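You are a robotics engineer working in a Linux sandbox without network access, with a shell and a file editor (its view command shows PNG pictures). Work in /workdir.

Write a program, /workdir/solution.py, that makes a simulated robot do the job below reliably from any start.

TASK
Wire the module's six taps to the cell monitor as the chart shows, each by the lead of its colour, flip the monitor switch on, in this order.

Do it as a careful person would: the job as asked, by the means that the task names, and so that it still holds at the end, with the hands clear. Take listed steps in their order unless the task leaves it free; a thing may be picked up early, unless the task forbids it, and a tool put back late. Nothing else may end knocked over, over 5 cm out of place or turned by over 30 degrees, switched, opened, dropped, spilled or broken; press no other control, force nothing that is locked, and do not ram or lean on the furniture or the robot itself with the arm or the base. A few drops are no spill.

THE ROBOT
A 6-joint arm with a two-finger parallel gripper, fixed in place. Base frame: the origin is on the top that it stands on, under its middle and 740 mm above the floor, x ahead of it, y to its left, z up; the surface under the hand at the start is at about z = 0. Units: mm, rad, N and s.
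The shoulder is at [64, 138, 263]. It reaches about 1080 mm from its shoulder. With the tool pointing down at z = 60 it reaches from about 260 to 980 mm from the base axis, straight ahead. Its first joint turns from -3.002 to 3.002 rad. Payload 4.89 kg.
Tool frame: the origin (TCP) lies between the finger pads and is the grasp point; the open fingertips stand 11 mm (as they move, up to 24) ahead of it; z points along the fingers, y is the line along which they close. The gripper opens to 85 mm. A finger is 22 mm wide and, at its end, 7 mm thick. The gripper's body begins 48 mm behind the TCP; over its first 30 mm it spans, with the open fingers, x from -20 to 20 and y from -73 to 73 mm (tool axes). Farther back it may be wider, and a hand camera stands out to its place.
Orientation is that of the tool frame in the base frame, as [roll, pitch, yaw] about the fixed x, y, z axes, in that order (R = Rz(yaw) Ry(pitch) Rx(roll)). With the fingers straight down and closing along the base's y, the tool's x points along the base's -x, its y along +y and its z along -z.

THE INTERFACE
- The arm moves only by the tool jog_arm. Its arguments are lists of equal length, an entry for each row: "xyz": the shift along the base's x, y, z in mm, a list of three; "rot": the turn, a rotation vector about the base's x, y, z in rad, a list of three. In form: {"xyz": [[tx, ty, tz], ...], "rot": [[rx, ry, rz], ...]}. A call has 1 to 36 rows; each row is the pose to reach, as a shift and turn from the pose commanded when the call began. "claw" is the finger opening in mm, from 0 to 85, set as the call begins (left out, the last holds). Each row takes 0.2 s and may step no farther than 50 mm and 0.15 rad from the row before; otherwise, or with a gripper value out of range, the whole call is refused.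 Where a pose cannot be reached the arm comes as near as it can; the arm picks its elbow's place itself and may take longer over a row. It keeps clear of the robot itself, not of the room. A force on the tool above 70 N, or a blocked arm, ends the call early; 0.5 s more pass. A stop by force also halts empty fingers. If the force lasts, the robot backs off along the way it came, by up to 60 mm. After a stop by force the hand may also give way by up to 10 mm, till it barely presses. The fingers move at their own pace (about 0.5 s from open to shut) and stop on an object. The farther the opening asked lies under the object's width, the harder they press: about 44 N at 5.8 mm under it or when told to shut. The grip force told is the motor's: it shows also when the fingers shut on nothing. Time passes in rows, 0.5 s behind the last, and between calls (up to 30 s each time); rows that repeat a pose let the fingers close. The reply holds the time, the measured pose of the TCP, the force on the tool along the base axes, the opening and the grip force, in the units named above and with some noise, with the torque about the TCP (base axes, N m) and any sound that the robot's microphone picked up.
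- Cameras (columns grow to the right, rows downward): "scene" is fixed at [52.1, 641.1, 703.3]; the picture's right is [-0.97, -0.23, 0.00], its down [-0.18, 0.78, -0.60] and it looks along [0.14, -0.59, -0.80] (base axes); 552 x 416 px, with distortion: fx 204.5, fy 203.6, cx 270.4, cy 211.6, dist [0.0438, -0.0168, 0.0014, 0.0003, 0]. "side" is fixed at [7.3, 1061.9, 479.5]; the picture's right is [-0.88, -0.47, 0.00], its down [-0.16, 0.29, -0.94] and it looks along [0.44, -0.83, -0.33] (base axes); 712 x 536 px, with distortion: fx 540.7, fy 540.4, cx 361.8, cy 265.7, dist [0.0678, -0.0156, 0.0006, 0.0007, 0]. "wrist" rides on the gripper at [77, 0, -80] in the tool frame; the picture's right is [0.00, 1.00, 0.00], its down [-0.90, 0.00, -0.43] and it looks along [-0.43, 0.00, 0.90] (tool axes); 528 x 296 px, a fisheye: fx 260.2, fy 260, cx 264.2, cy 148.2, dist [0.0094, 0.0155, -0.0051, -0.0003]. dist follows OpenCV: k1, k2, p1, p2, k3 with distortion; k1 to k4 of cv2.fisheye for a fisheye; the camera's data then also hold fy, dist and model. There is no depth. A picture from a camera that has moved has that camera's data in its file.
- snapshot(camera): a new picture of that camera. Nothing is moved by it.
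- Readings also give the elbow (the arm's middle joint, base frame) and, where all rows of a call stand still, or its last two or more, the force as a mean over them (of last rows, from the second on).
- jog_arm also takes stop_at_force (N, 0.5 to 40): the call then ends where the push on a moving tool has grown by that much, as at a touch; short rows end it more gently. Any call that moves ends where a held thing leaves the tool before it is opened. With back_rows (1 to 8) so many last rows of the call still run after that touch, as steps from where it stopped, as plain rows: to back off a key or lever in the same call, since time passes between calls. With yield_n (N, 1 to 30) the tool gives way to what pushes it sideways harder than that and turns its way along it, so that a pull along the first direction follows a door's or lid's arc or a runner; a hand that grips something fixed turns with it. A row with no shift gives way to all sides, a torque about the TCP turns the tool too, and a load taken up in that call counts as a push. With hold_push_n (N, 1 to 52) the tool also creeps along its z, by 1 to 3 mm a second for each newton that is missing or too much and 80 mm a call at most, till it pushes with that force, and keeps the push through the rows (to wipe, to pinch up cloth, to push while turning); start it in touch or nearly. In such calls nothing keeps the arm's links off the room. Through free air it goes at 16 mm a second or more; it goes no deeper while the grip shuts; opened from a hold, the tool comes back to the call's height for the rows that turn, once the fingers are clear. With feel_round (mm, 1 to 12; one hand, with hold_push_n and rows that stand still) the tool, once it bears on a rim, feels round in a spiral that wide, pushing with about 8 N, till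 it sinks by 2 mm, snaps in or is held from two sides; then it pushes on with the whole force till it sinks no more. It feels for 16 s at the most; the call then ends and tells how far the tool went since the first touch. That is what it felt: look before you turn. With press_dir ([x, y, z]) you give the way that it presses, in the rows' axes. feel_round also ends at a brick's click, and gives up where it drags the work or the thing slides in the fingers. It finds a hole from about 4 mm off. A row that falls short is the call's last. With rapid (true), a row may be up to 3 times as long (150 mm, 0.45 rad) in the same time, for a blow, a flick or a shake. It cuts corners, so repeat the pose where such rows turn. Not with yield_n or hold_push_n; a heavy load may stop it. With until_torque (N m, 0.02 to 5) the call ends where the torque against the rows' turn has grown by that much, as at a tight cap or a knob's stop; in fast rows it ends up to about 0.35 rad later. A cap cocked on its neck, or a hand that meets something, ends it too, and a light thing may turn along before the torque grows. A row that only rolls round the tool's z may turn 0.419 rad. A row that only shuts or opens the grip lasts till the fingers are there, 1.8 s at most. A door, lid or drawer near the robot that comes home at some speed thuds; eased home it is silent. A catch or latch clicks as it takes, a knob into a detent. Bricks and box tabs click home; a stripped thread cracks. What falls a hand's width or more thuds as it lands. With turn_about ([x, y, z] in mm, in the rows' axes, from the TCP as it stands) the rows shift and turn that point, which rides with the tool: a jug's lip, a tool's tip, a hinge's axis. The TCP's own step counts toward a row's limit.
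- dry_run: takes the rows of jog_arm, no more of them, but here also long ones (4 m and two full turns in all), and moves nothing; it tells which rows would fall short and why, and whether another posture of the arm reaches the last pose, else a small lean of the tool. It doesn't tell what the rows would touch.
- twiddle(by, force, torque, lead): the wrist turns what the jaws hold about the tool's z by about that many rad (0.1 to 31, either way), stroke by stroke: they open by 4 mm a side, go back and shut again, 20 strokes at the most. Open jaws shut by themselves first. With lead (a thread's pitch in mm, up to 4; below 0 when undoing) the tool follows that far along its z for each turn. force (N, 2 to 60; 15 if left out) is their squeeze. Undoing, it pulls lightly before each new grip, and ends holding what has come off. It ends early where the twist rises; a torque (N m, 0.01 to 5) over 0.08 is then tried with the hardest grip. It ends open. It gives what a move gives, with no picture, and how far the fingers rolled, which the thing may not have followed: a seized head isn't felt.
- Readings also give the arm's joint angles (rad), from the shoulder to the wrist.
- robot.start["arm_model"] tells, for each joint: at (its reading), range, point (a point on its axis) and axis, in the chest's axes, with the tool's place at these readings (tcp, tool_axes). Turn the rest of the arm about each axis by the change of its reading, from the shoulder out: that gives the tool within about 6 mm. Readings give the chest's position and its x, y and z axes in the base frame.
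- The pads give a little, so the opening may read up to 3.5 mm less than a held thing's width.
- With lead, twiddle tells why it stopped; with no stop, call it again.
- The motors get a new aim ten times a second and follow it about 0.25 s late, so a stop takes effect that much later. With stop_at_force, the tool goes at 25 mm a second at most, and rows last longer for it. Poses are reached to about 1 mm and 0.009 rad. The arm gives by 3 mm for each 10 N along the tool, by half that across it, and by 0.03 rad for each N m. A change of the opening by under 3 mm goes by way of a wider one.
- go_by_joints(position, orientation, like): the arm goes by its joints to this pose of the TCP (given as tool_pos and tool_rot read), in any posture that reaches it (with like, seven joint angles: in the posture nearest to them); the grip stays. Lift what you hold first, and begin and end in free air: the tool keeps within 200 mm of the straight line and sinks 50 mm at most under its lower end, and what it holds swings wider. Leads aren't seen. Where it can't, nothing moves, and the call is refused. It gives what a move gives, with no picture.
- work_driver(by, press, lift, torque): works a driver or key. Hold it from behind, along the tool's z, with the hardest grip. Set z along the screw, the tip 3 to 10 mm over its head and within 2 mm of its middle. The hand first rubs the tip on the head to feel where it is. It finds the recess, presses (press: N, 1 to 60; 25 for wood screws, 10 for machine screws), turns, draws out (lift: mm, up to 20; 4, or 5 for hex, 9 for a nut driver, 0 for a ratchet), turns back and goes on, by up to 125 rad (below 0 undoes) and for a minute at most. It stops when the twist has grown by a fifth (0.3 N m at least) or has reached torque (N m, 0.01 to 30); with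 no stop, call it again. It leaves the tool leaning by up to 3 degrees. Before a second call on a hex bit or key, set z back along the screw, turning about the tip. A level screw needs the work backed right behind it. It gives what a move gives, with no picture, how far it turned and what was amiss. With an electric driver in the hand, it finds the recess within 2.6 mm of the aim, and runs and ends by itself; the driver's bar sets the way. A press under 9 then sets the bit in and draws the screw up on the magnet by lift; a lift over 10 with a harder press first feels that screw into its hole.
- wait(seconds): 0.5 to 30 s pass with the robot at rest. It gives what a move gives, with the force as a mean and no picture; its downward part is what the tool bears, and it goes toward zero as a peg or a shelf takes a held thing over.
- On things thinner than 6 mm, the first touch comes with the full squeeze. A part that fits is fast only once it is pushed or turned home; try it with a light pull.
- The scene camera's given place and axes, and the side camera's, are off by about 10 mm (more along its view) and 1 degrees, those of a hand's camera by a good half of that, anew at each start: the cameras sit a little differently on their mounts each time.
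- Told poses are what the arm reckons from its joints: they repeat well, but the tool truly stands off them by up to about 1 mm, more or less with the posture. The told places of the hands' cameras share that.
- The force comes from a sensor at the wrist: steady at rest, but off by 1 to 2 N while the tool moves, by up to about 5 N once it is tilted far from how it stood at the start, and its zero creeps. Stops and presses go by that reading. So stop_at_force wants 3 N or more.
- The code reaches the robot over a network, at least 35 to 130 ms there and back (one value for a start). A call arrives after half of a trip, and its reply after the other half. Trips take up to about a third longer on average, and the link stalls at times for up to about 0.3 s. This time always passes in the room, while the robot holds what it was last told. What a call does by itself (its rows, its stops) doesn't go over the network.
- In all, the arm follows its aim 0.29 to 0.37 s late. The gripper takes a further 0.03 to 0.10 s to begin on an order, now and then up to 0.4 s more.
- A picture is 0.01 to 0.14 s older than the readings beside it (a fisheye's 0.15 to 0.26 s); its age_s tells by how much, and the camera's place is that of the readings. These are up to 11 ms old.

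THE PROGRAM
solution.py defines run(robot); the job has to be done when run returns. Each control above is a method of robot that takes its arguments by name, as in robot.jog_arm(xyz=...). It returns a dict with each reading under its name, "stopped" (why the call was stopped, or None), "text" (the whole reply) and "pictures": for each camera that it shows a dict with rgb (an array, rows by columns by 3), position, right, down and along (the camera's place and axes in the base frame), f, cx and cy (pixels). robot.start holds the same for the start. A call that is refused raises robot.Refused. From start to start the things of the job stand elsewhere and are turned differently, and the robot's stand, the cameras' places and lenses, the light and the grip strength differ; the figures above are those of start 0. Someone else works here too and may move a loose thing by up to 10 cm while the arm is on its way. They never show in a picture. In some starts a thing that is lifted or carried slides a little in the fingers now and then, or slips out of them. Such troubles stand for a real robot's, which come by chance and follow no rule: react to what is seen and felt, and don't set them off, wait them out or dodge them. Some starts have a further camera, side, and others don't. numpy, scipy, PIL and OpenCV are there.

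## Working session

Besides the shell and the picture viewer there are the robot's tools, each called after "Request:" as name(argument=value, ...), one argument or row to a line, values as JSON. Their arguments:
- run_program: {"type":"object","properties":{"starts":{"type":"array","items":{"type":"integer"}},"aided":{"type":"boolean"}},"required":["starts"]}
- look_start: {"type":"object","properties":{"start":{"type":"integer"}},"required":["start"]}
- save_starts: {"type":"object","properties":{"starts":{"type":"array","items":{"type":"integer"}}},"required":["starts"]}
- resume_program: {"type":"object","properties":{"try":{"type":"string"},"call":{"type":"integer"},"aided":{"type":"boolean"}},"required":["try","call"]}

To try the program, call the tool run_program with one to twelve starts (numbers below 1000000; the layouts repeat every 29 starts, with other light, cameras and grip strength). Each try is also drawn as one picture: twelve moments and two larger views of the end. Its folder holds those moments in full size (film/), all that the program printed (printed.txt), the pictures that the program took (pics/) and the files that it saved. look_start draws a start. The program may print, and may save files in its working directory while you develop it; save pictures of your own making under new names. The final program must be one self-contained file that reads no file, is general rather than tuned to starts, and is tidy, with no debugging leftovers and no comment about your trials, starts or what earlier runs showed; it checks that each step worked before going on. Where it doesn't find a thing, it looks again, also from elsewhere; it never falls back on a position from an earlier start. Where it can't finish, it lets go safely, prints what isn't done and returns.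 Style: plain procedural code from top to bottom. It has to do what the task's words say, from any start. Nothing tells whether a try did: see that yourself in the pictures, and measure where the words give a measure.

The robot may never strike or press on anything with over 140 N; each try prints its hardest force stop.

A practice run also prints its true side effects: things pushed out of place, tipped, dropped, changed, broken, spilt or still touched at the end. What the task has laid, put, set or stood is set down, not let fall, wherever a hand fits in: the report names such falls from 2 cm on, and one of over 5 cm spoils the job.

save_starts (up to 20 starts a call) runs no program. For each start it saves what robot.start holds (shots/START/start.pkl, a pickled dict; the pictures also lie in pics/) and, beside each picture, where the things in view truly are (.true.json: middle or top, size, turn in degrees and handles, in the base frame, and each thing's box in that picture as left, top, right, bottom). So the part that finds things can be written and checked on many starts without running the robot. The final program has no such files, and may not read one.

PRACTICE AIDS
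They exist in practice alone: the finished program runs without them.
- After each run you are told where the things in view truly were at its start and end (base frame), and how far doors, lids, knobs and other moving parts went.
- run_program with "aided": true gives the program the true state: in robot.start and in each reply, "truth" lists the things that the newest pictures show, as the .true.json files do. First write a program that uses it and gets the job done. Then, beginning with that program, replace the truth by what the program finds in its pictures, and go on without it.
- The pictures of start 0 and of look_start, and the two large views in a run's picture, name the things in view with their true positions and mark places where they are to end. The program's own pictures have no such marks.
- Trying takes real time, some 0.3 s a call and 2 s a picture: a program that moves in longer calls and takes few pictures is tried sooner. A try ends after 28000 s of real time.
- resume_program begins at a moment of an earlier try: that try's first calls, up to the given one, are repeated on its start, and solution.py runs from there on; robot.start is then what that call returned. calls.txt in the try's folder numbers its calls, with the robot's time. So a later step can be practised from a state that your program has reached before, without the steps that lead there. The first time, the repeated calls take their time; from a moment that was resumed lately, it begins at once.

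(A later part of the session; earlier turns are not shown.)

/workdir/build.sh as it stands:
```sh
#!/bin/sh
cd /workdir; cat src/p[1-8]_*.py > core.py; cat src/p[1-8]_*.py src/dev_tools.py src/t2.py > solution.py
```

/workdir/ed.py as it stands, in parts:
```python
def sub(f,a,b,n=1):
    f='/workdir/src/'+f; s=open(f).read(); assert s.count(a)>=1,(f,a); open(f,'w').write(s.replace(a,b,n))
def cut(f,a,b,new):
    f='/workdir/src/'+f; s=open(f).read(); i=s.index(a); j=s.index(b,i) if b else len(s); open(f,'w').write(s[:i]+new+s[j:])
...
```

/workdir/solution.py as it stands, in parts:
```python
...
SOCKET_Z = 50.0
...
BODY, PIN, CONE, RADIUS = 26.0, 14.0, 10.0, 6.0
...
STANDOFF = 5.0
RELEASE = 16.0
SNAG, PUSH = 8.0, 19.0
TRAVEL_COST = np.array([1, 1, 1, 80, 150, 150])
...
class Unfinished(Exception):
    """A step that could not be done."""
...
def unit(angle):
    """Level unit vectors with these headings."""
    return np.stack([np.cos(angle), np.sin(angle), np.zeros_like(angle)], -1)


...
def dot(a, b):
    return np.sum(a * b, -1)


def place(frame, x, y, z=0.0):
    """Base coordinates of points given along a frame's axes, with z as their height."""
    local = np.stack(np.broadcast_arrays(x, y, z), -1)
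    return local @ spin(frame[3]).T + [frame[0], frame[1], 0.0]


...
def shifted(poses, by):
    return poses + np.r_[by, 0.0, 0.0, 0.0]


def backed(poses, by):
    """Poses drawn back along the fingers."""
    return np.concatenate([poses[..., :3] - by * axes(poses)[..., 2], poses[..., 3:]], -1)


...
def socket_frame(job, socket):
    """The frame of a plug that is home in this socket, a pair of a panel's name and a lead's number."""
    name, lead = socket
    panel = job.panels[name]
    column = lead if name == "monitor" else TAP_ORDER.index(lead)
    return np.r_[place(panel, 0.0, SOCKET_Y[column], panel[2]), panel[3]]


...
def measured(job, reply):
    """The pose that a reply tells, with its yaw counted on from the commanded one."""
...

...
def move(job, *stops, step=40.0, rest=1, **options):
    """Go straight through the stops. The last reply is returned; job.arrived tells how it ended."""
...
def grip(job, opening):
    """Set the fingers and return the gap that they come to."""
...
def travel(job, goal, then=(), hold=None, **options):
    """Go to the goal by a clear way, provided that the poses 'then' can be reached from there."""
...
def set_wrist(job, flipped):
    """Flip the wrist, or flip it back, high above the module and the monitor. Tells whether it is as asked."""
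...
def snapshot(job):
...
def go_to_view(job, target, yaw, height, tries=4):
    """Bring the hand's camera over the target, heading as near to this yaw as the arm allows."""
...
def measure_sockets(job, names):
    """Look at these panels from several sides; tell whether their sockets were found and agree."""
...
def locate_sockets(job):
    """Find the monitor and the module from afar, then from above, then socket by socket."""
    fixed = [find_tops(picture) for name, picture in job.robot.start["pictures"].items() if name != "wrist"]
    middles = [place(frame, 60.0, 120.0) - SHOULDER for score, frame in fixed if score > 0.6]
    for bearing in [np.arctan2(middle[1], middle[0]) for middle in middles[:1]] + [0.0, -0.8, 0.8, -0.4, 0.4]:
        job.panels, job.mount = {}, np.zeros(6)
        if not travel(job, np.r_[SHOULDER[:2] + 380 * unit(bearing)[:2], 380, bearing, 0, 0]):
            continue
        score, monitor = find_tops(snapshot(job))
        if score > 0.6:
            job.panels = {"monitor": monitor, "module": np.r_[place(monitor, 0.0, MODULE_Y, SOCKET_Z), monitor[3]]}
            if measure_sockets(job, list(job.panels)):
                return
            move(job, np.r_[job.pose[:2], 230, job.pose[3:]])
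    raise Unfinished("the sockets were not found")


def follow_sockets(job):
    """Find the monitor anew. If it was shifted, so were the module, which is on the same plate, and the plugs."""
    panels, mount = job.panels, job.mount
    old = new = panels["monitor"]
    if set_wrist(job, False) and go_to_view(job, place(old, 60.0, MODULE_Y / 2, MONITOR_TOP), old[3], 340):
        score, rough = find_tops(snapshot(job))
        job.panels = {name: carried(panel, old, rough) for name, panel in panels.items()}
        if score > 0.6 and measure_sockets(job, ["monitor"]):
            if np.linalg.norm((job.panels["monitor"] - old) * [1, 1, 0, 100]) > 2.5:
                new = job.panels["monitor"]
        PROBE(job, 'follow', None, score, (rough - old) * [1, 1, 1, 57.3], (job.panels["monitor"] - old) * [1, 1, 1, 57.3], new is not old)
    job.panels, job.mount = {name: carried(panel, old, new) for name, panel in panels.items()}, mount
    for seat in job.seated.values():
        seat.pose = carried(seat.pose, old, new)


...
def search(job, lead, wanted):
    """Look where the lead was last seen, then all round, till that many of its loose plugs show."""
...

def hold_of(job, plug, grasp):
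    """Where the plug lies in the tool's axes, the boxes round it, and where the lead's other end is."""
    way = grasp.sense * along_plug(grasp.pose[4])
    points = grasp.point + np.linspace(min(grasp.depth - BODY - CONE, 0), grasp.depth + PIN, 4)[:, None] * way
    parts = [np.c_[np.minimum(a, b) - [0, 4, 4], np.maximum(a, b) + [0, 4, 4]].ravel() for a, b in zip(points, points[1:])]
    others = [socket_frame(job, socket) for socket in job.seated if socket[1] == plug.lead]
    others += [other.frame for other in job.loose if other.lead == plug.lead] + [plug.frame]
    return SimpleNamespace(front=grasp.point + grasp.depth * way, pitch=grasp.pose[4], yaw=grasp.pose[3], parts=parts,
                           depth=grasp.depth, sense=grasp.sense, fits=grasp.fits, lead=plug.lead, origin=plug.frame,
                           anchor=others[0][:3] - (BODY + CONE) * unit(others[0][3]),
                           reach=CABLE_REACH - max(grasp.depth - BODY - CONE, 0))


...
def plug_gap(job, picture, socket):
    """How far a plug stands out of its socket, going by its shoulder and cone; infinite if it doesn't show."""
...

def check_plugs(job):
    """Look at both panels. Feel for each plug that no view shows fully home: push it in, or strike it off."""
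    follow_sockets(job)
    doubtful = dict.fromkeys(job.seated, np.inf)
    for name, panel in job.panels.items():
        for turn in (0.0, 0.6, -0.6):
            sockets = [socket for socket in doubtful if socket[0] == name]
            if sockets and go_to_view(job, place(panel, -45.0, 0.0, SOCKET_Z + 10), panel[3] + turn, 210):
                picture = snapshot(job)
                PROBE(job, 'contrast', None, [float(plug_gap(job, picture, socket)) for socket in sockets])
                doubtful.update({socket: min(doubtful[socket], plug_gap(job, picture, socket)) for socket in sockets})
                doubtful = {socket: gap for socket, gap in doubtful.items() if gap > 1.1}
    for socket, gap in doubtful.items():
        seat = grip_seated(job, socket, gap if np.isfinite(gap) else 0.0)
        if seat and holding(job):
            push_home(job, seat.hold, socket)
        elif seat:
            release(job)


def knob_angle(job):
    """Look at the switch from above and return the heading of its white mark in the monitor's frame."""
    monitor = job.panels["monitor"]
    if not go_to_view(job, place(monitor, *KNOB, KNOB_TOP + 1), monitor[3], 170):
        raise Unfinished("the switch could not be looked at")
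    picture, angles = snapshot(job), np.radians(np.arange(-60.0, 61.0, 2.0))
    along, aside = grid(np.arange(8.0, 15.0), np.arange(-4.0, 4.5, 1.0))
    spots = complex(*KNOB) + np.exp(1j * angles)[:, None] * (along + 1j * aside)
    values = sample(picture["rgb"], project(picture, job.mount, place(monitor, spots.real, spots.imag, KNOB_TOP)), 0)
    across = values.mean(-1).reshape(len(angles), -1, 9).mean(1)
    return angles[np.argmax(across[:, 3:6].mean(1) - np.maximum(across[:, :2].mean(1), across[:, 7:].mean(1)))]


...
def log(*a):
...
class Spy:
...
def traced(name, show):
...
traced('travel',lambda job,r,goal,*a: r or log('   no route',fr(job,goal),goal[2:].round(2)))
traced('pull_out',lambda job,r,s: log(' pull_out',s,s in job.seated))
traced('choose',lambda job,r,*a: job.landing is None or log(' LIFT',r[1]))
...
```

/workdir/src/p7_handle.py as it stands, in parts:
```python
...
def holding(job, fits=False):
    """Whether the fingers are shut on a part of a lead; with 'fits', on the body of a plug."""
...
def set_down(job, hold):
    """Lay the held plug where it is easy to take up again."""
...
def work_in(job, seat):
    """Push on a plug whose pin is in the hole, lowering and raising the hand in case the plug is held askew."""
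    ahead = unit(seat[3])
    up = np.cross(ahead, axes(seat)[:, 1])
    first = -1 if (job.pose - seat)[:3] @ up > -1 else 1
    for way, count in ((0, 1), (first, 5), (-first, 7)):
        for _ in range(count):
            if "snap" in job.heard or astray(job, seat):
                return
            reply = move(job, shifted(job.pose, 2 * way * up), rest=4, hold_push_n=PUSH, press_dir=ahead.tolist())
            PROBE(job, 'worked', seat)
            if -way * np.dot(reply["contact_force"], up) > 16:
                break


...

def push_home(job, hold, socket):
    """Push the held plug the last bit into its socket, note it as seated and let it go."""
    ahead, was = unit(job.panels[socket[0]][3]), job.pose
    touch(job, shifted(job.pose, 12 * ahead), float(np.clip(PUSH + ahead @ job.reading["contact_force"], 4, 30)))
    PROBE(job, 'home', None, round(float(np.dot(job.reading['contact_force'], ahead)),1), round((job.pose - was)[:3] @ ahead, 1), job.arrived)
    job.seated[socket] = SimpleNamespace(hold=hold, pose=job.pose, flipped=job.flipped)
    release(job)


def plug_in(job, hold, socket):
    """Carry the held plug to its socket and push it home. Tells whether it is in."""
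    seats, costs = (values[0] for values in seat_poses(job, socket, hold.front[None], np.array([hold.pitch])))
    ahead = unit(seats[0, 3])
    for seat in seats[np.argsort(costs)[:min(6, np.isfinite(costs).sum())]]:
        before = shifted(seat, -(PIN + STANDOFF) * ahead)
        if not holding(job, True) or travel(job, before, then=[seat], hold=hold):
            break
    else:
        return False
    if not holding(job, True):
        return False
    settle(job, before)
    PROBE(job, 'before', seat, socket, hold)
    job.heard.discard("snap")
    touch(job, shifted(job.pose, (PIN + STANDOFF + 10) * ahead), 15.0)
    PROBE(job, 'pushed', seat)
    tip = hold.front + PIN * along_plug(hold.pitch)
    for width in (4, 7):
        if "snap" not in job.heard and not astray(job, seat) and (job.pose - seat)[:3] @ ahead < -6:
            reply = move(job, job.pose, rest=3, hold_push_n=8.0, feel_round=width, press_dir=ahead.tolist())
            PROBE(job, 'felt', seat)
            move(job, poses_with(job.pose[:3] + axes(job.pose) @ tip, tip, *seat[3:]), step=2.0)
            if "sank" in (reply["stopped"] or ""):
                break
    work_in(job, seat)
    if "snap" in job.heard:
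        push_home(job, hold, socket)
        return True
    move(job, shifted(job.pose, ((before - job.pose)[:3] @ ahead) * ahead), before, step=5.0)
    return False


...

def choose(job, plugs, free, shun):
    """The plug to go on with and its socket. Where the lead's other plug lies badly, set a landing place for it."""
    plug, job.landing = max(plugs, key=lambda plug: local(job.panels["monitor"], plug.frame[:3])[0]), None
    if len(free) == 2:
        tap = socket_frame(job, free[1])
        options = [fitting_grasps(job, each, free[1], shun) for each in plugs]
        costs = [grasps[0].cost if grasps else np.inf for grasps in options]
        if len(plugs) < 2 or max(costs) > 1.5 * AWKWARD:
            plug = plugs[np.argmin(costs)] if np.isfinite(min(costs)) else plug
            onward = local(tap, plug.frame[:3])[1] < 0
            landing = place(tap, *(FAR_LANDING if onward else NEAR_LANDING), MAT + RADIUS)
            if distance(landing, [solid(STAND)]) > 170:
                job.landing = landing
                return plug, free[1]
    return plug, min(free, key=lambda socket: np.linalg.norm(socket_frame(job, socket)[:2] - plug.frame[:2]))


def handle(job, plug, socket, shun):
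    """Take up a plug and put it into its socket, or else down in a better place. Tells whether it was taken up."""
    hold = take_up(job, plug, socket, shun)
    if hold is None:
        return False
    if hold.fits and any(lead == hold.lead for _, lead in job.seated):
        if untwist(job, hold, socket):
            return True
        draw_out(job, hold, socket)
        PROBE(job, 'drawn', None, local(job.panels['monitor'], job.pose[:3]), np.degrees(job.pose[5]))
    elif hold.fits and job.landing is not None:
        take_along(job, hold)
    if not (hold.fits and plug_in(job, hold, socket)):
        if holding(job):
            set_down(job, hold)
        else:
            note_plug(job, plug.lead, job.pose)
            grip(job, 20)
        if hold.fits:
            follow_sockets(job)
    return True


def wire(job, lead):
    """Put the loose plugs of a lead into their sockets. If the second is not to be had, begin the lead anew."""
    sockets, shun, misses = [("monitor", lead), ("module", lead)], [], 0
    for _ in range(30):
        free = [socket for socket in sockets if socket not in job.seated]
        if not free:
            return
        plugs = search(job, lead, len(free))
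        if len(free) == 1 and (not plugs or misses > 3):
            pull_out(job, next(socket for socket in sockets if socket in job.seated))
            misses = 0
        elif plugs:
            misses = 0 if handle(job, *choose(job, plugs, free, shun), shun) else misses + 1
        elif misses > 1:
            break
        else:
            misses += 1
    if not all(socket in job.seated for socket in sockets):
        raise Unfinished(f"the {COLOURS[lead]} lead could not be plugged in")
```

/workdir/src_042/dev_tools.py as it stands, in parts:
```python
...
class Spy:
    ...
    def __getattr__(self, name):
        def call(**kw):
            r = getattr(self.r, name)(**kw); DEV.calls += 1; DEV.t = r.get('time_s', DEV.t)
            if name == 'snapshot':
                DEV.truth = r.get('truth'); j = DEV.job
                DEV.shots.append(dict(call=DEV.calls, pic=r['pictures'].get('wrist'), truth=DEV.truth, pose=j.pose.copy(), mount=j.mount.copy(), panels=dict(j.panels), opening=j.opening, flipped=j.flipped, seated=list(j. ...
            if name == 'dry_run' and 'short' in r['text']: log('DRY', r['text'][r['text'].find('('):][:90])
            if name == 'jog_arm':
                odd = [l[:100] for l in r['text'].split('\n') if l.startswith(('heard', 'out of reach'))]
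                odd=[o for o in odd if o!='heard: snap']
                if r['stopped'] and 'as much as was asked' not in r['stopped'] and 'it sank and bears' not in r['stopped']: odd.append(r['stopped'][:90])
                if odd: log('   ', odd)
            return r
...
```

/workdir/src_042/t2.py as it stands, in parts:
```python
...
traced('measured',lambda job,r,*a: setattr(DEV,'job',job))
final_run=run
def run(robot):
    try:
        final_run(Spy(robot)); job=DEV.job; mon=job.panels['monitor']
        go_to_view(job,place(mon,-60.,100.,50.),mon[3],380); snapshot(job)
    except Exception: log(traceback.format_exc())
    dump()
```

```bash
cd /workdir; python - <<'E'
from ed import *
sub(H,'SNAG, PUSH = 8.0, 19.0','SNAG, PUSH = 8.0, 15.0\nGIVE = 0.4')
sub(F,'[1, 1, 0, 100]) > 2.5','[1, 1, 0, 60]) > 2.5')
sub(F,'''            if measure_sockets(job, list(job.panels)):
                return
''','''            if measure_sockets(job, list(job.panels)):
                along = job.panels["module"] - job.panels["monitor"]
                job.panels["module"][3] = job.panels["monitor"][3] = np.arctan2(-along[0], along[1])
                return
''')
sub(N,'hold_push_n=PUSH,','hold_push_n=PUSH + 4,')
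cut(N,'def push_home(','def plug_in(','''def push_home(job, seat):
    """Push the held plug the last bit into its socket, too little for the fingers to slide far, and let it go."""
    ahead, was = unit(seat[3]), job.pose
    missing = float(np.clip(PUSH + ahead @ job.reading["contact_force"], 4, 30))
    reached = touch(job, shifted(job.pose, (1 + GIVE * missing) * ahead), missing)
    PROBE(job, 'home', None, round(float(np.dot(job.reading['contact_force'], ahead)),1), round((reached - was)[:3] @ ahead, 1), job.arrived, job.reading['finger_force'])
    if job.arrived:
        move(job, reached)
    release(job)


''')
sub(N,'''(PIN + STANDOFF + 10) * ahead), 15.0)''','''(PIN + STANDOFF + 10) * ahead), PUSH)''')
sub(N,'''@ ahead < -6:''','''@ ahead < -9:''')
cut(N,'''    if "snap" in job.heard:
        push_home''','def choose(','''    if "snap" not in job.heard and holding(job):
        move(job, shifted(job.pose, ((before - job.pose)[:3] @ ahead) * ahead), before, step=5.0)
        return False
    job.seated[socket] = SimpleNamespace(hold=hold, pose=seat, flipped=job.flipped)
    if holding(job):
        push_home(job, seat)
    else:
        release(job)
        check_plugs(job, [socket])
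    return socket in job.seated


def grip_seated(job, socket, gap):
    """Shut the fingers where a plug stands out of its socket by this gap; tell if they hold it.

    If they shut on nothing, the plug is struck off.
    """
    seat = job.seated.pop(socket)
    pose = shifted(seat.pose, -gap * unit(seat.pose[3]))
    grip(job, RELEASE)
    there = (set_wrist(job, seat.flipped) and travel(job, backed(pose, 15), then=[pose], stop_at_force=2 * SNAG)
             and not move(job, pose, step=5.0, rest=2, stop_at_force=SNAG)["stopped"])
    if there:
        grip(job, 0)
    if not there or holding(job):
        job.seated[socket] = seat
    if not (there and holding(job)):
        release(job)
    return there and holding(job, True)


def press_again(job, socket, gap):
    """Push home a plug that stands out of its socket by this gap."""
    seat = job.seated[socket].pose
    if grip_seated(job, socket, gap):
        job.heard.discard("snap")
        if gap > 3 and (touch(job, shifted(seat, 5 * unit(seat[3])), PUSH) - seat)[:3] @ unit(seat[3]) < -3:
            work_in(job, seat)
        push_home(job, seat)


def pull_out(job, socket, gap):
    """Take a plug out of its socket again and lay it down; tell if that was done."""
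    if not grip_seated(job, socket, gap):
        return socket not in job.seated
    seat = job.seated.pop(socket)
    move(job, shifted(seat.pose, -(PIN + 2 * STANDOFF) * unit(seat.pose[3])), step=3.0)
    set_down(job, seat.hold)
    return True


''')
sub(N,'''    if not (there and holding(job)):
        release(job)
    return there and holding(job, True)
''','''        if there:
            return True
    release(job)
    return False
''')
sub(N,'''        if len(free) == 1 and (not plugs or misses > 3):
            pull_out(job, next(socket for socket in sockets if socket in job.seated))
            misses = 0''','''        if (not plugs or misses > 3) and any(pull_out(job, socket, 0.0) for socket in sockets if socket not in free):
            misses = 0''')
sub(N,'elif misses > 1:','elif misses > 2:')
cut(Z,'def check_plugs(','def knob_angle(','''def standing_out(job, sockets, limit):
    """The gaps of those of these plugs that no view shows within the limit of home."""
    gaps = dict.fromkeys(sockets, np.inf)
    for name, panel in job.panels.items():
        for turn in (0.0, 0.6, -0.6):
            sockets = [socket for socket in gaps if socket[0] == name]
            if (sockets and set_wrist(job, False)
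                    and go_to_view(job, place(panel, -45.0, 0.0, SOCKET_Z + 10), panel[3] + turn, 210)):
                picture = snapshot(job)
                PROBE(job, 'contrast', None, [float(plug_gap(job, picture, socket)) for socket in sockets])
                gaps.update({socket: min(gaps[socket], plug_gap(job, picture, socket)) for socket in sockets})
                gaps = {socket: gap for socket, gap in gaps.items() if gap > limit}
    return gaps


def check_plugs(job, sockets):
    """Press on those of these plugs that aren't seen fully home. Strike off any that is gone or won't go in."""
    for limit in (1.1, 2.0):
        gaps = standing_out(job, sockets, limit)
        for socket, gap in gaps.items():
            press_again(job, socket, gap if np.isfinite(gap) else 0.0)
        sockets = [socket for socket in gaps if socket in job.seated]
    for socket, gap in standing_out(job, sockets, 3.0).items():
        if np.isfinite(gap):
            pull_out(job, socket, gap)


''')
sub(Z,'''            check_plugs(job)
''','''            follow_sockets(job)
            check_plugs(job, list(job.seated))
''')
sub(T,"traced('pull_out',lambda job,r,s: log(' pull_out',s,s in job.seated))","traced('pull_out',lambda job,r,s,g: log(' pull_out',s,r))")
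sub(T,"final_run=run","""FAULT={}
_probe=PROBE
def PROBE(job,what,seat,*more):
    if what=='before': DEV.socket=more[0]
    _probe(job,what,seat,*more)
_touch=touch
def touch(job,goal,force=4.0):
    kind=FAULT.get(getattr(DEV,'socket',None))
    if force==PUSH and kind in ('stuck','fall') and np.linalg.norm((goal-job.pose)[:3])>25:
        del FAULT[DEV.socket]; log(' FAULT',kind,DEV.socket)
        _touch(job,shifted(job.pose,(13 if kind=='stuck' else 2)*unit(goal[3])),force)
        move(job,measured(job,job.reading)); grip(job,16); move(job,backed(job.pose,14),rest=2); grip(job,0)
        return job.pose
    return _touch(job,goal,force)
_release=release
def release(job):
    if FAULT.get(getattr(DEV,'socket',None))=='proud' and holding(job):
        del FAULT[DEV.socket]; log(' FAULT proud',DEV.socket)
        move(job,shifted(job.pose,-9*unit(job.pose[3])),step=2.,rest=2); move(job,measured(job,job.reading))
    _release(job)
def plan_faults(robot):
    k=int(abs(robot.start['pictures']['scene']['position'][0])*10)%4
    FAULT.update([{('module',0):'stuck',('monitor',4):'proud'},{('monitor',1):'stuck',('module',2):'proud',('module',5):'fall'},{('monitor',0):'fall',('module',3):'stuck'},{('monitor',5):'stuck',('monitor',2):'proud'}][k])
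final_run=run""")
sub(T,"        final_run(Spy(robot));","        plan_faults(robot); final_run(Spy(robot));")
E
sed -n '/^def grip_seated/,/^def press_again/p;/^def handle/,$p' src/p7_handle.py; ./build.sh; python -c "import ast;ast.parse(open('solution.py').read())"
```

```text
def grip_seated(job, socket, gap):
    """Shut the fingers where a plug stands out of its socket by this gap; tell if they hold it.

    If they shut on nothing, the plug is struck off.
    """
    seat = job.seated.pop(socket)
    pose = shifted(seat.pose, -gap * unit(seat.pose[3]))
    grip(job, RELEASE)
    there = (set_wrist(job, seat.flipped) and travel(job, backed(pose, 15), then=[pose], stop_at_force=2 * SNAG)
             and not move(job, pose, step=5.0, rest=2, stop_at_force=SNAG)["stopped"])
    if there:
        grip(job, 0)
    if not there or holding(job):
        job.seated[socket] = seat
        if there:
            return True
    release(job)
    return False


def press_again(job, socket, gap):
def handle(job, plug, socket, shun):
    """Take up a plug and put it into its socket, or else down in a better place. Tells whether it was taken up."""
    hold = take_up(job, plug, socket, shun)
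    if hold is None:
        return False
    if hold.fits and any(lead == hold.lead for _, lead in job.seated):
        if untwist(job, hold, socket):
            return True
        draw_out(job, hold, socket)
        PROBE(job, 'drawn', None, local(job.panels['monitor'], job.pose[:3]), np.degrees(job.pose[5]))
    elif hold.fits and job.landing is not None:
        take_along(job, hold)
    if not (hold.fits and plug_in(job, hold, socket)):
        if holding(job):
            set_down(job, hold)
        else:
            note_plug(job, plug.lead, job.pose)
            grip(job, 20)
        if hold.fits:
            follow_sockets(job)
    return True


def wire(job, lead):
    """Put the loose plugs of a lead into their sockets. If the second is not to be had, begin the lead anew."""
    sockets, shun, misses = [("monitor", lead), ("module", lead)], [], 0
    for _ in range(30):
        free = [socket for socket in sockets if socket not in job.seated]
        if not free:
            return
        plugs = search(job, lead, len(free))
        if (not plugs or misses > 3) and any(pull_out(job, socket, 0.0) for socket in sockets if socket not in free):
            misses = 0
        elif plugs:
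            misses = 0 if handle(job, *choose(job, plugs, free, shun), shun) else misses + 1
        elif misses > 2:
            break
        else:
            misses += 1
    if not all(socket in job.seated for socket in sockets):
        raise Unfinished(f"the {COLOURS[lead]} lead could not be plugged in")
```

```bash
cd /workdir; python - <<'E'
from ed import *
cut(N,'''    if there:
        grip(job, 0)''','def press_again','''    if not there:
        job.seated[socket] = seat
    else:
        grip(job, 0)
        if holding(job, True):
            job.seated[socket] = seat
            return True
    release(job)
    return False


''')
sub(N,'''def hold_of(job, plug, grasp):''','''def other_end(job, lead, otherwise):
    """Where the cable leaves a lead's plug that is seated, or else one that lies, or else this frame."""
    frames = [socket_frame(job, socket) for socket in job.seated if socket[1] == lead]
    frames += [plug.frame for plug in job.loose if plug.lead == lead] + [otherwise]
    return frames[0][:3] - (BODY + CONE) * unit(frames[0][3])


def hold_of(job, plug, grasp):''')
cut(N,'''    others = [socket_frame(job, socket) for socket in job.seated if socket[1] == plug.lead]''','''    return SimpleNamespace(front=''','')
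sub(N,'''                           anchor=others[0][:3] - (BODY + CONE) * unit(others[0][3]),
''','''                           anchor=other_end(job, plug.lead, plug.frame),
''')
sub(N,'''    seat = job.seated.pop(socket)
    move(job, shifted(seat.pose, -(PIN + 2''','''    seat = job.seated.pop(socket)
    seat.hold.anchor = other_end(job, socket[1], seat.hold.origin)
    move(job, shifted(seat.pose, -(PIN + 2''')
sub(N,'''    sockets, shun, misses = [("monitor", lead), ("module", lead)], [], 0
''','''    sockets, shun, misses, vain_searches = [("monitor", lead), ("module", lead)], [], 0, 0
''')
sub(N,'''        if not free:
            return
        plugs = search(job, lead, len(free))
''','''        if not free or vain_searches > 3:
            break
        plugs = search(job, lead, len(free))
        vain_searches += not plugs
''')
sub(N,'''        elif misses > 2:
            break
        else:
            misses += 1
''','')
sub('dev_tools.py',"            if name == 'snapshot':","            if DEV.t > 1750 and not getattr(DEV,'late',0): DEV.late=1; raise Unfinished('dev time limit')\n            if name == 'snapshot':")
E
./build.sh; python -c "import ast;ast.parse(open('solution.py').read())"; rm -rf src_044; cp -r src src_044; python -c "print([(s,s%29) for s in [174,175,176,177,180,181,183,185,187,193,197,201]])"
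```

```text
[(174, 0), (175, 1), (176, 2), (177, 3), (180, 6), (181, 7), (183, 9), (185, 11), (187, 13), (193, 19), (197, 23), (201, 27)]
```

Request:
run_program(
  starts=[174,175,176,177,178,180,181,183,185,193,197,201],
)

```text
start 174: the program ran to its end; ended at 831 s after 424 calls; force stops 0; side effects: none; picture: runs/044_start174/film.png
truly, at the start (base frame, mm): black lead middle [240.0, 561.0, 10.0]; black plug middle [220.0, 424.0, 14.0], turned -180.0 degrees; black plug middle [260.0, 424.0, 14.0], turned 180.0 degrees; brown lead middle [384.0, 561.0, 10.0]; brown plug middle [364.0, 424.0, 14.0], turned -180.0 degrees; brown plug middle [404.0, 424.0, 14.0], turned 180.0 degrees; red lead middle [312.0, 561.0, 10.0]; red plug middle [292.0, 424.0, 14.0], turned -180.0 degrees; red plug middle [332.0, 424.0, 14.0], turned 180.0 degrees; orange lead middle [312.0, -311.0, 10.0]; orange plug middle [292.0, -174.0, 14.0], turned 0.0 degrees; orange plug middle [332.0, -174.0, 14.0], turned 0.0 degrees; yellow lead middle [240.0, -311.0, 10.0]; yellow plug middle [220.0, -174.0, 14.0], turned 0.0 degrees; yellow plug middle [260.0, -174.0, 14.0], turned 0.0 degrees; green lead middle [384.0, -311.0, 10.0]
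truly, at the end (base frame, mm): black lead middle [217.0, 207.0, 20.0]; black plug middle [332.0, 85.0, 50.0], turned -91.0 degrees; black plug middle [334.0, 334.0, 50.0], turned -90.0 degrees; brown lead middle [227.0, 121.0, 27.0]; brown plug middle [331.0, 51.0, 50.0], turned 89.0 degrees; brown plug middle [333.0, 232.0, 50.0], turned -90.0 degrees; red lead middle [247.0, 139.0, 29.0]; red plug middle [331.0, 16.0, 50.0], turned -89.0 degrees; red plug middle [334.0, 301.0, 50.0], turned -91.0 degrees; orange lead middle [229.0, 123.0, 31.0]; orange plug middle [333.0, 199.0, 50.0], turned 89.0 degrees; orange plug middle [331.0, -18.0, 50.0], turned -90.0 degrees; yellow lead middle [227.0, 107.0, 26.0]; yellow plug middle [334.0, 266.0, 50.0], turned -90.0 degrees; yellow plug middle [330.0, -51.0, 50.0], turned -91.0 degrees; green lead middle [238.0, 70.0, 42.0]
All six leads are plugged in, and the monitor is on.

start 175: the program ran to its end; ended at 1055 s after 549 calls; force stops 0; side effects: none; picture: runs/044_start175/film.png
truly, at the start (base frame, mm): black lead middle [608.0, 274.0, 10.0]; black plug middle [497.0, 192.0, 14.0], turned 135.0 degrees; black plug middle [525.0, 164.0, 14.0], turned 135.0 degrees; brown lead middle [710.0, 172.0, 10.0]; brown plug middle [598.0, 90.0, 14.0], turned 135.0 degrees; brown plug middle [626.0, 61.0, 14.0], turned 135.0 degrees; red lead middle [659.0, 223.0, 10.0]; red plug middle [548.0, 141.0, 14.0], turned 135.0 degrees; red plug middle [576.0, 112.0, 14.0], turned 135.0 degrees; orange lead middle [36.0, -405.0, 10.0]; orange plug middle [119.0, -294.0, 14.0], turned -45.0 degrees; orange plug middle [147.0, -322.0, 14.0], turned -45.0 degrees; yellow lead middle [-15.0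, -354.0, 10.0]; yellow plug middle [68.0, -243.0, 14.0], turned -45.0 degrees; yellow plug middle [96.0, -272.0, 14.0], turned -45.0 degrees; green lead middle [87.0, -456.0, 10.0]
truly, at the end (base frame, mm): black lead middle [325.0, 40.0, 21.0]; black plug middle [322.0, -133.0, 50.0], turned -134.0 degrees; black plug middle [495.0, 47.0, 50.0], turned -133.0 degrees; brown lead middle [283.0, -16.0, 27.0]; brown plug middle [298.0, -157.0, 50.0], turned 44.0 degrees; brown plug middle [424.0, -26.0, 50.0], turned -133.0 degrees; red lead middle [314.0, -22.0, 32.0]; red plug middle [275.0, -182.0, 50.0], turned -135.0 degrees; red plug middle [471.0, 23.0, 50.0], turned -133.0 degrees; orange lead middle [287.0, -42.0, 38.0]; orange plug middle [401.0, -50.0, 50.0], turned 51.0 degrees; orange plug middle [251.0, -207.0, 50.0], turned -134.0 degrees; yellow lead middle [280.0, -59.0, 38.0]; yellow plug middle [228.0, -231.0, 50.0], turned 46.0 degrees; yellow plug middle [448.0, -2.0, 50.0], turned -133.0 degrees; green lead middle [213.0, -80.0, 29.0]
All six leads are plugged in, and the monitor is on.

start 176: the program ran to its end; ended at 1044 s after 536 calls; force stops 0; side effects: none; picture: runs/044_start176/film.png
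truly, at the start (base frame, mm): black lead middle [224.0, 624.0, 10.0]; black plug middle [217.0, 486.0, 14.0], turned -175.0 degrees; black plug middle [256.0, 489.0, 14.0], turned -175.0 degrees; brown lead middle [367.0, 638.0, 10.0]; brown plug middle [360.0, 499.0, 14.0], turned -175.0 degrees; brown plug middle [400.0, 503.0, 14.0], turned -175.0 degrees; red lead middle [296.0, 631.0, 10.0]; red plug middle [288.0, 492.0, 14.0], turned -175.0 degrees; red plug middle [328.0, 496.0, 14.0], turned -175.0 degrees; orange lead middle [312.0, -261.0, 10.0]; orange plug middle [292.0, -124.0, 14.0], turned 0.0 degrees; orange plug middle [332.0, -124.0, 14.0], turned 0.0 degrees; yellow lead middle [240.0, -261.0, 10.0]; yellow plug middle [220.0, -124.0, 14.0], turned 0.0 degrees; yellow plug middle [260.0, -124.0, 14.0], turned 0.0 degrees; green lead middle [384.0, -261.0, 10.0]
truly, at the end (base frame, mm): black lead middle [212.0, 263.0, 20.0]; black plug middle [328.0, 135.0, 50.0], turned -90.0 degrees; black plug middle [328.0, 385.0, 50.0], turned -90.0 degrees; brown lead middle [224.0, 162.0, 24.0]; brown plug middle [328.0, 101.0, 50.0], turned 89.0 degrees; brown plug middle [328.0, 283.0, 50.0], turned -90.0 degrees; red lead middle [245.0, 187.0, 28.0]; red plug middle [328.0, 67.0, 50.0], turned -89.0 degrees; red plug middle [328.0, 351.0, 50.0], turned -90.0 degrees; orange lead middle [209.0, 156.0, 28.0]; orange plug middle [328.0, 249.0, 50.0], turned -91.0 degrees; orange plug middle [328.0, 33.0, 50.0], turned -90.0 degrees; yellow lead middle [223.0, 163.0, 35.0]; yellow plug middle [328.0, 317.0, 50.0], turned -90.0 degrees; yellow plug middle [328.0, -1.0, 50.0], turned -91.0 degrees; green lead middle [258.0, 127.0, 46.0]
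All six leads are plugged in, and the monitor is on.

start 177: the program ran to its end; ended at 850 s after 421 calls; force stops 0; side effects: none; picture: runs/044_start177/film.png
truly, at the start (base frame, mm): black lead middle [-73.0, 381.0, 10.0]; black plug middle [18.0, 277.0, 14.0], turned -130.0 degrees; black plug middle [44.0, 307.0, 14.0], turned -130.0 degrees; brown lead middle [20.0, 491.0, 10.0]; brown plug middle [112.0, 386.0, 14.0], turned -130.0 degrees; brown plug middle [138.0, 417.0, 14.0], turned -130.0 degrees; red lead middle [-26.0, 436.0, 10.0]; red plug middle [65.0, 332.0, 14.0], turned -130.0 degrees; red plug middle [91.0, 362.0, 14.0], turned -130.0 degrees; orange lead middle [617.0, -176.0, 10.0]; orange plug middle [506.0, -93.0, 14.0], turned 45.0 degrees; orange plug middle [535.0, -65.0, 14.0], turned 45.0 degrees; yellow lead middle [566.0, -227.0, 10.0]; yellow plug middle [455.0, -144.0, 14.0], turned 45.0 degrees; yellow plug middle [484.0, -116.0, 14.0], turned 45.0 degrees; green lead middle [668.0, -125.0, 10.0]
truly, at the end (base frame, mm): black lead middle [174.0, 125.0, 21.0]; black plug middle [349.0, 115.0, 50.0], turned -45.0 degrees; black plug middle [172.0, 292.0, 50.0], turned -45.0 degrees; brown lead middle [272.0, 73.0, 28.0]; brown plug middle [373.0, 91.0, 50.0], turned -45.0 degrees; brown plug middle [244.0, 220.0, 50.0], turned -45.0 degrees; red lead middle [218.0, 84.0, 24.0]; red plug middle [396.0, 67.0, 50.0], turned -45.0 degrees; red plug middle [196.0, 268.0, 50.0], turned -45.0 degrees; orange lead middle [265.0, 97.0, 29.0]; orange plug middle [268.0, 196.0, 50.0], turned -43.0 degrees; orange plug middle [421.0, 43.0, 50.0], turned -45.0 degrees; yellow lead middle [255.0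, 63.0, 27.0]; yellow plug middle [220.0, 244.0, 50.0], turned -45.0 degrees; yellow plug middle [445.0, 19.0, 50.0], turned -46.0 degrees; green lead middle [295.0, 52.0, 39.0]
All six leads are plugged in, and the monitor is on.

start 178: the program ran to its end; ended at 1764 s after 864 calls; force stops 0; side effects: none; picture: runs/044_start178/film.png
truly, at the start (base frame, mm): black lead middle [238.0, 19.0, 10.0]; black plug middle [217.0, -118.0, 14.0], turned 180.0 degrees; black plug middle [257.0, -119.0, 14.0], turned 180.0 degrees; brown lead middle [382.0, 18.0, 10.0]; brown plug middle [361.0, -119.0, 14.0], turned 180.0 degrees; brown plug middle [401.0, -120.0, 14.0], turned 180.0 degrees; red lead middle [310.0, 18.0, 10.0]; red plug middle [289.0, -119.0, 14.0], turned 180.0 degrees; red plug middle [329.0, -119.0, 14.0], turned 180.0 degrees; orange lead middle [312.0, -861.0, 10.0]; orange plug middle [292.0, -724.0, 14.0], turned 0.0 degrees; orange plug middle [332.0, -724.0, 14.0], turned 0.0 degrees; yellow lead middle [240.0, -861.0, 10.0]; yellow plug middle [220.0, -724.0, 14.0], turned 0.0 degrees; yellow plug middle [260.0, -724.0, 14.0], turned 0.0 degrees; green lead middle [384.0, -861.0, 10.0]
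truly, at the end (base frame, mm): black lead middle [198.0, -374.0, 24.0]; black plug middle [331.0, -491.0, 53.0], turned -83.0 degrees; black plug middle [302.0, -242.0, 50.0], turned -83.0 degrees; brown lead middle [204.0, -427.0, 32.0]; brown plug middle [335.0, -525.0, 53.0], turned 96.0 degrees; brown plug middle [314.0, -344.0, 51.0], turned -83.0 degrees; red lead middle [222.0, -420.0, 31.0]; red plug middle [338.0, -558.0, 54.0], turned -83.0 degrees; red plug middle [306.0, -276.0, 51.0], turned -83.0 degrees; orange lead middle [218.0, -502.0, 33.0]; orange plug middle [317.0, -377.0, 52.0], turned -87.0 degrees; orange plug middle [342.0, -592.0, 54.0], turned -83.0 degrees; yellow lead middle [305.0, -512.0, 68.0]; yellow plug middle [309.0, -310.0, 51.0], turned -83.0 degrees; yellow plug middle [345.0, -626.0, 54.0], turned -84.0 degrees; green lead middle [223.0, -739.0, 23.0]
Not done: dev time limit. Leads still to be wired: green. The switch is not on.

start 180: the program ran to its end; ended at 1509 s after 826 calls; force stops 0; side effects: none; picture: runs/044_start180/film.png
truly, at the start (base frame, mm): black lead middle [602.0, 262.0, 10.0]; black plug middle [491.0, 180.0, 14.0], turned 135.0 degrees; black plug middle [519.0, 151.0, 14.0], turned 135.0 degrees; brown lead middle [704.0, 161.0, 10.0]; brown plug middle [593.0, 78.0, 14.0], turned 135.0 degrees; brown plug middle [621.0, 50.0, 14.0], turned 135.0 degrees; red lead middle [653.0, 211.0, 10.0]; red plug middle [542.0, 129.0, 14.0], turned 135.0 degrees; red plug middle [570.0, 100.0, 14.0], turned 135.0 degrees; orange lead middle [36.0, -405.0, 10.0]; orange plug middle [119.0, -294.0, 14.0], turned -45.0 degrees; orange plug middle [147.0, -322.0, 14.0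], turned -45.0 degrees; yellow lead middle [-15.0, -354.0, 10.0]; yellow plug middle [68.0, -243.0, 14.0], turned -45.0 degrees; yellow plug middle [96.0, -272.0, 14.0], turned -45.0 degrees; green lead middle [87.0, -456.0, 10.0]
truly, at the end (base frame, mm): black lead middle [324.0, 51.0, 20.0]; black plug middle [318.0, -122.0, 50.0], turned -135.0 degrees; black plug middle [494.0, 55.0, 50.0], turned -135.0 degrees; brown lead middle [290.0, 0.0, 27.0]; brown plug middle [294.0, -145.0, 50.0], turned 42.0 degrees; brown plug middle [422.0, -17.0, 50.0], turned -135.0 degrees; red lead middle [316.0, -25.0, 40.0]; red plug middle [270.0, -170.0, 50.0], turned -135.0 degrees; red plug middle [470.0, 31.0, 50.0], turned -134.0 degrees; orange lead middle [309.0, -104.0, 64.0]; orange plug middle [246.0, -194.0, 50.0], turned -134.0 degrees; orange plug middle [398.0, -41.0, 50.0], turned -134.0 degrees; yellow lead middle [279.0, -49.0, 39.0]; yellow plug middle [222.0, -218.0, 50.0], turned 45.0 degrees; yellow plug middle [446.0, 7.0, 50.0], turned -135.0 degrees; green lead middle [206.0, -75.0, 30.0]
All six leads are plugged in, and the monitor is on.

start 181: the program ran to its end; ended at 999 s after 506 calls; force stops 0; side effects: none; picture: runs/044_start181/film.png
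truly, at the start (base frame, mm): black lead middle [224.0, 711.0, 10.0]; black plug middle [207.0, 573.0, 14.0], turned -179.0 degrees; black plug middle [247.0, 574.0, 14.0], turned -179.0 degrees; brown lead middle [368.0, 714.0, 10.0]; brown plug middle [351.0, 577.0, 14.0], turned -179.0 degrees; brown plug middle [391.0, 578.0, 14.0], turned -179.0 degrees; red lead middle [296.0, 712.0, 10.0]; red plug middle [279.0, 575.0, 14.0], turned -179.0 degrees; red plug middle [319.0, 576.0, 14.0], turned -179.0 degrees; orange lead middle [312.0, -161.0, 10.0]; orange plug middle [292.0, -24.0, 14.0], turned 0.0 degrees; orange plug middle [332.0, -24.0, 14.0], turned 0.0 degrees; yellow lead middle [240.0, -161.0, 10.0]; yellow plug middle [220.0, -24.0, 14.0], turned 0.0 degrees; yellow plug middle [260.0, -24.0, 14.0], turned 0.0 degrees; green lead middle [384.0, -161.0, 10.0]
truly, at the end (base frame, mm): black lead middle [214.0, 371.0, 21.0]; black plug middle [328.0, 235.0, 50.0], turned -90.0 degrees; black plug middle [328.0, 485.0, 50.0], turned -90.0 degrees; brown lead middle [225.0, 303.0, 30.0]; brown plug middle [328.0, 201.0, 50.0], turned 89.0 degrees; brown plug middle [328.0, 383.0, 50.0], turned -90.0 degrees; red lead middle [249.0, 311.0, 33.0]; red plug middle [328.0, 167.0, 50.0], turned -91.0 degrees; red plug middle [328.0, 451.0, 50.0], turned -89.0 degrees; orange lead middle [217.0, 225.0, 27.0]; orange plug middle [328.0, 349.0, 50.0], turned 90.0 degrees; orange plug middle [328.0, 133.0, 50.0], turned -90.0 degrees; yellow lead middle [247.0, 259.0, 40.0]; yellow plug middle [328.0, 99.0, 50.0], turned 90.0 degrees; yellow plug middle [328.0, 417.0, 50.0], turned -89.0 degrees; green lead middle [236.0, 194.0, 35.0]
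All six leads are plugged in, and the monitor is on.

start 183: the program ran to its end; ended at 1652 s after 877 calls; force stops 0; side effects: none; picture: runs/044_start183/film.png
truly, at the start (base frame, mm): black lead middle [617.0, 276.0, 10.0]; black plug middle [502.0, 198.0, 14.0], turned 133.0 degrees; black plug middle [529.0, 169.0, 14.0], turned 133.0 degrees; brown lead middle [714.0, 171.0, 10.0]; brown plug middle [600.0, 92.0, 14.0], turned 133.0 degrees; brown plug middle [627.0, 63.0, 14.0], turned 133.0 degrees; red lead middle [666.0, 223.0, 10.0]; red plug middle [551.0, 145.0, 14.0], turned 133.0 degrees; red plug middle [578.0, 116.0, 14.0], turned 133.0 degrees; orange lead middle [36.0, -405.0, 10.0]; orange plug middle [119.0, -294.0, 14.0], turned -45.0 degrees; orange plug middle [147.0, -323.0, 14.0], turned -45.0 degrees; yellow lead middle [-15.0, -354.0, 10.0]; yellow plug middle [68.0, -243.0, 14.0], turned -45.0 degrees; yellow plug middle [96.0, -272.0, 14.0], turned -45.0 degrees; green lead middle [87.0, -456.0, 10.0]
truly, at the end (base frame, mm): black lead middle [332.0, 34.0, 20.0]; black plug middle [327.0, -136.0, 50.0], turned -135.0 degrees; black plug middle [504.0, 40.0, 50.0], turned -135.0 degrees; brown lead middle [288.0, -19.0, 25.0]; brown plug middle [303.0, -160.0, 50.0], turned 44.0 degrees; brown plug middle [432.0, -32.0, 50.0], turned -135.0 degrees; red lead middle [303.0, -2.0, 27.0]; red plug middle [279.0, -184.0, 50.0], turned -135.0 degrees; red plug middle [480.0, 16.0, 50.0], turned -135.0 degrees; orange lead middle [274.0, -75.0, 34.0]; orange plug middle [407.0, -55.0, 50.0], turned -136.0 degrees; orange plug middle [254.0, -208.0, 50.0], turned -135.0 degrees; yellow lead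 middle [287.0, -62.0, 40.0]; yellow plug middle [231.0, -233.0, 50.0], turned 45.0 degrees; yellow plug middle [456.0, -8.0, 50.0], turned -134.0 degrees; green lead middle [217.0, -80.0, 29.0]
All six leads are plugged in, and the monitor is on.

start 185: the program ran to its end; ended at 937 s after 465 calls; force stops 0; side effects: none; picture: runs/044_start185/film.png
truly, at the start (base frame, mm): black lead middle [231.0, 723.0, 10.0]; black plug middle [212.0, 586.0, 14.0], turned -179.0 degrees; black plug middle [252.0, 586.0, 14.0], turned -179.0 degrees; brown lead middle [375.0, 725.0, 10.0]; brown plug middle [356.0, 588.0, 14.0], turned -179.0 degrees; brown plug middle [396.0, 588.0, 14.0], turned -179.0 degrees; red lead middle [303.0, 724.0, 10.0]; red plug middle [284.0, 587.0, 14.0], turned -179.0 degrees; red plug middle [324.0, 587.0, 14.0], turned -179.0 degrees; orange lead middle [307.0, -165.0, 10.0]; orange plug middle [289.0, -28.0, 14.0], turned -1.0 degrees; orange plug middle [329.0, -29.0, 14.0], turned -1.0 degrees; yellow lead middle [235.0, -164.0, 10.0]; yellow plug middle [217.0, -27.0, 14.0], turned -1.0 degrees; yellow plug middle [257.0, -27.0, 14.0], turned -1.0 degrees; green lead middle [379.0, -166.0, 10.0]
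truly, at the end (base frame, mm): black lead middle [213.0, 372.0, 22.0]; black plug middle [328.0, 235.0, 50.0], turned -90.0 degrees; black plug middle [327.0, 485.0, 50.0], turned -90.0 degrees; brown lead middle [223.0, 300.0, 29.0]; brown plug middle [328.0, 201.0, 50.0], turned 89.0 degrees; brown plug middle [328.0, 383.0, 50.0], turned -90.0 degrees; red lead middle [248.0, 311.0, 34.0]; red plug middle [328.0, 167.0, 50.0], turned -91.0 degrees; red plug middle [328.0, 451.0, 50.0], turned -89.0 degrees; orange lead middle [213.0, 231.0, 28.0]; orange plug middle [328.0, 349.0, 50.0], turned 90.0 degrees; orange plug middle [328.0, 133.0, 50.0], turned -90.0 degrees; yellow lead middle [236.0, 259.0, 46.0]; yellow plug middle [328.0, 99.0, 50.0], turned -90.0 degrees; yellow plug middle [328.0, 417.0, 50.0], turned -89.0 degrees; green lead middle [237.0, 195.0, 37.0]
All six leads are plugged in, and the monitor is on.

start 193: the program ran to its end; ended at 947 s after 480 calls; force stops 0; side effects: none; picture: runs/044_start193/film.png
truly, at the start (base frame, mm): black lead middle [599.0, 275.0, 10.0]; black plug middle [492.0, 187.0, 14.0], turned 138.0 degrees; black plug middle [522.0, 160.0, 14.0], turned 138.0 degrees; brown lead middle [706.0, 178.0, 10.0]; brown plug middle [599.0, 90.0, 14.0], turned 138.0 degrees; brown plug middle [629.0, 63.0, 14.0], turned 138.0 degrees; red lead middle [653.0, 226.0, 10.0]; red plug middle [546.0, 138.0, 14.0], turned 138.0 degrees; red plug middle [575.0, 111.0, 14.0], turned 138.0 degrees; orange lead middle [36.0, -405.0, 10.0]; orange plug middle [119.0, -294.0, 14.0], turned -45.0 degrees; orange plug middle [147.0, -322.0, 14.0], turned -45.0 degrees; yellow lead middle [-15.0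, -354.0, 10.0]; yellow plug middle [68.0, -243.0, 14.0], turned -45.0 degrees; yellow plug middle [96.0, -272.0, 14.0], turned -45.0 degrees; green lead middle [87.0, -456.0, 10.0]
truly, at the end (base frame, mm): black lead middle [334.0, 36.0, 21.0]; black plug middle [327.0, -136.0, 50.0], turned -135.0 degrees; black plug middle [504.0, 40.0, 50.0], turned -135.0 degrees; brown lead middle [290.0, -19.0, 28.0]; brown plug middle [303.0, -160.0, 50.0], turned 43.0 degrees; brown plug middle [432.0, -32.0, 50.0], turned -134.0 degrees; red lead middle [323.0, -26.0, 33.0]; red plug middle [279.0, -184.0, 50.0], turned -136.0 degrees; red plug middle [480.0, 16.0, 50.0], turned -134.0 degrees; orange lead middle [295.0, -42.0, 38.0]; orange plug middle [408.0, -56.0, 50.0], turned 45.0 degrees; orange plug middle [255.0, -209.0, 50.0], turned -135.0 degrees; yellow lead middle [285.0, -61.0, 41.0]; yellow plug middle [231.0, -233.0, 50.0], turned 45.0 degrees; yellow plug middle [456.0, -8.0, 50.0], turned -134.0 degrees; green lead middle [214.0, -87.0, 44.0]
All six leads are plugged in, and the monitor is on.

start 197: the program ran to its end; ended at 1272 s after 717 calls; force stops 0; side effects: none; picture: runs/044_start197/film.png
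truly, at the start (base frame, mm): black lead middle [557.0, 244.0, 10.0]; black plug middle [452.0, 153.0, 14.0], turned 139.0 degrees; black plug middle [482.0, 127.0, 14.0], turned 139.0 degrees; brown lead middle [666.0, 149.0, 10.0]; brown plug middle [561.0, 59.0, 14.0], turned 139.0 degrees; brown plug middle [591.0, 33.0, 14.0], turned 139.0 degrees; red lead middle [612.0, 196.0, 10.0]; red plug middle [506.0, 106.0, 14.0], turned 139.0 degrees; red plug middle [537.0, 80.0, 14.0], turned 139.0 degrees; orange lead middle [1.0, -440.0, 10.0]; orange plug middle [83.0, -330.0, 14.0], turned -45.0 degrees; orange plug middle [112.0, -358.0, 14.0], turned -45.0 degrees; yellow lead middle [-50.0, -389.0, 10.0]; yellow plug middle [32.0, -279.0, 14.0], turned -45.0 degrees; yellow plug middle [61.0, -307.0, 14.0], turned -45.0 degrees; green lead middle [51.0, -491.0, 10.0]
truly, at the end (base frame, mm): black lead middle [297.0, -1.0, 21.0]; black plug middle [292.0, -172.0, 50.0], turned -136.0 degrees; black plug middle [469.0, 5.0, 50.0], turned -135.0 degrees; brown lead middle [250.0, -52.0, 25.0]; brown plug middle [268.0, -196.0, 50.0], turned 45.0 degrees; brown plug middle [396.0, -67.0, 50.0], turned -134.0 degrees; red lead middle [291.0, -57.0, 36.0]; red plug middle [243.0, -219.0, 50.0], turned -136.0 degrees; red plug middle [444.0, -19.0, 50.0], turned -134.0 degrees; orange lead middle [252.0, -63.0, 30.0]; orange plug middle [373.0, -91.0, 50.0], turned -136.0 degrees; orange plug middle [219.0, -243.0, 50.0], turned -135.0 degrees; yellow lead middle [250.0, -100.0, 42.0]; yellow plug middle [196.0, -268.0, 50.0], turned 45.0 degrees; yellow plug middle [421.0, -43.0, 50.0], turned -134.0 degrees; green lead middle [181.0, -115.0, 35.0]
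All six leads are plugged in, and the monitor is on.

start 201: the program ran to its end; ended at 1174 s after 582 calls; force stops 0; side effects: none; picture: runs/044_start201/film.png
truly, at the start (base frame, mm): black lead middle [225.0, 714.0, 10.0]; black plug middle [207.0, 577.0, 14.0], turned -179.0 degrees; black plug middle [247.0, 577.0, 14.0], turned -179.0 degrees; brown lead middle [369.0, 716.0, 10.0]; brown plug middle [351.0, 578.0, 14.0], turned -179.0 degrees; brown plug middle [391.0, 579.0, 14.0], turned -179.0 degrees; red lead middle [297.0, 715.0, 10.0]; red plug middle [279.0, 578.0, 14.0], turned -179.0 degrees; red plug middle [319.0, 578.0, 14.0], turned -179.0 degrees; orange lead middle [312.0, -161.0, 10.0]; orange plug middle [292.0, -24.0, 14.0], turned 0.0 degrees; orange plug middle [332.0, -24.0, 14.0], turned 0.0 degrees; yellow lead middle [240.0, -161.0, 10.0]; yellow plug middle [220.0, -24.0, 14.0], turned 0.0 degrees; yellow plug middle [260.0, -24.0, 14.0], turned 0.0 degrees; green lead middle [384.0, -161.0, 10.0]
truly, at the end (base frame, mm): black lead middle [214.0, 371.0, 21.0]; black plug middle [328.0, 235.0, 50.0], turned -90.0 degrees; black plug middle [328.0, 485.0, 50.0], turned -90.0 degrees; brown lead middle [225.0, 303.0, 29.0]; brown plug middle [328.0, 201.0, 50.0], turned 89.0 degrees; brown plug middle [328.0, 383.0, 50.0], turned -90.0 degrees; red lead middle [250.0, 311.0, 33.0]; red plug middle [328.0, 167.0, 50.0], turned -91.0 degrees; red plug middle [328.0, 451.0, 50.0], turned -89.0 degrees; orange lead middle [219.0, 230.0, 27.0]; orange plug middle [328.0, 349.0, 50.0], turned 90.0 degrees; orange plug middle [328.0, 133.0, 50.0], turned -90.0 degrees; yellow lead middle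 [250.0, 259.0, 43.0]; yellow plug middle [328.0, 99.0, 50.0], turned 90.0 degrees; yellow plug middle [328.0, 417.0, 50.0], turned -89.0 degrees; green lead middle [239.0, 193.0, 37.0]
All six leads are plugged in, and the monitor is on.
```

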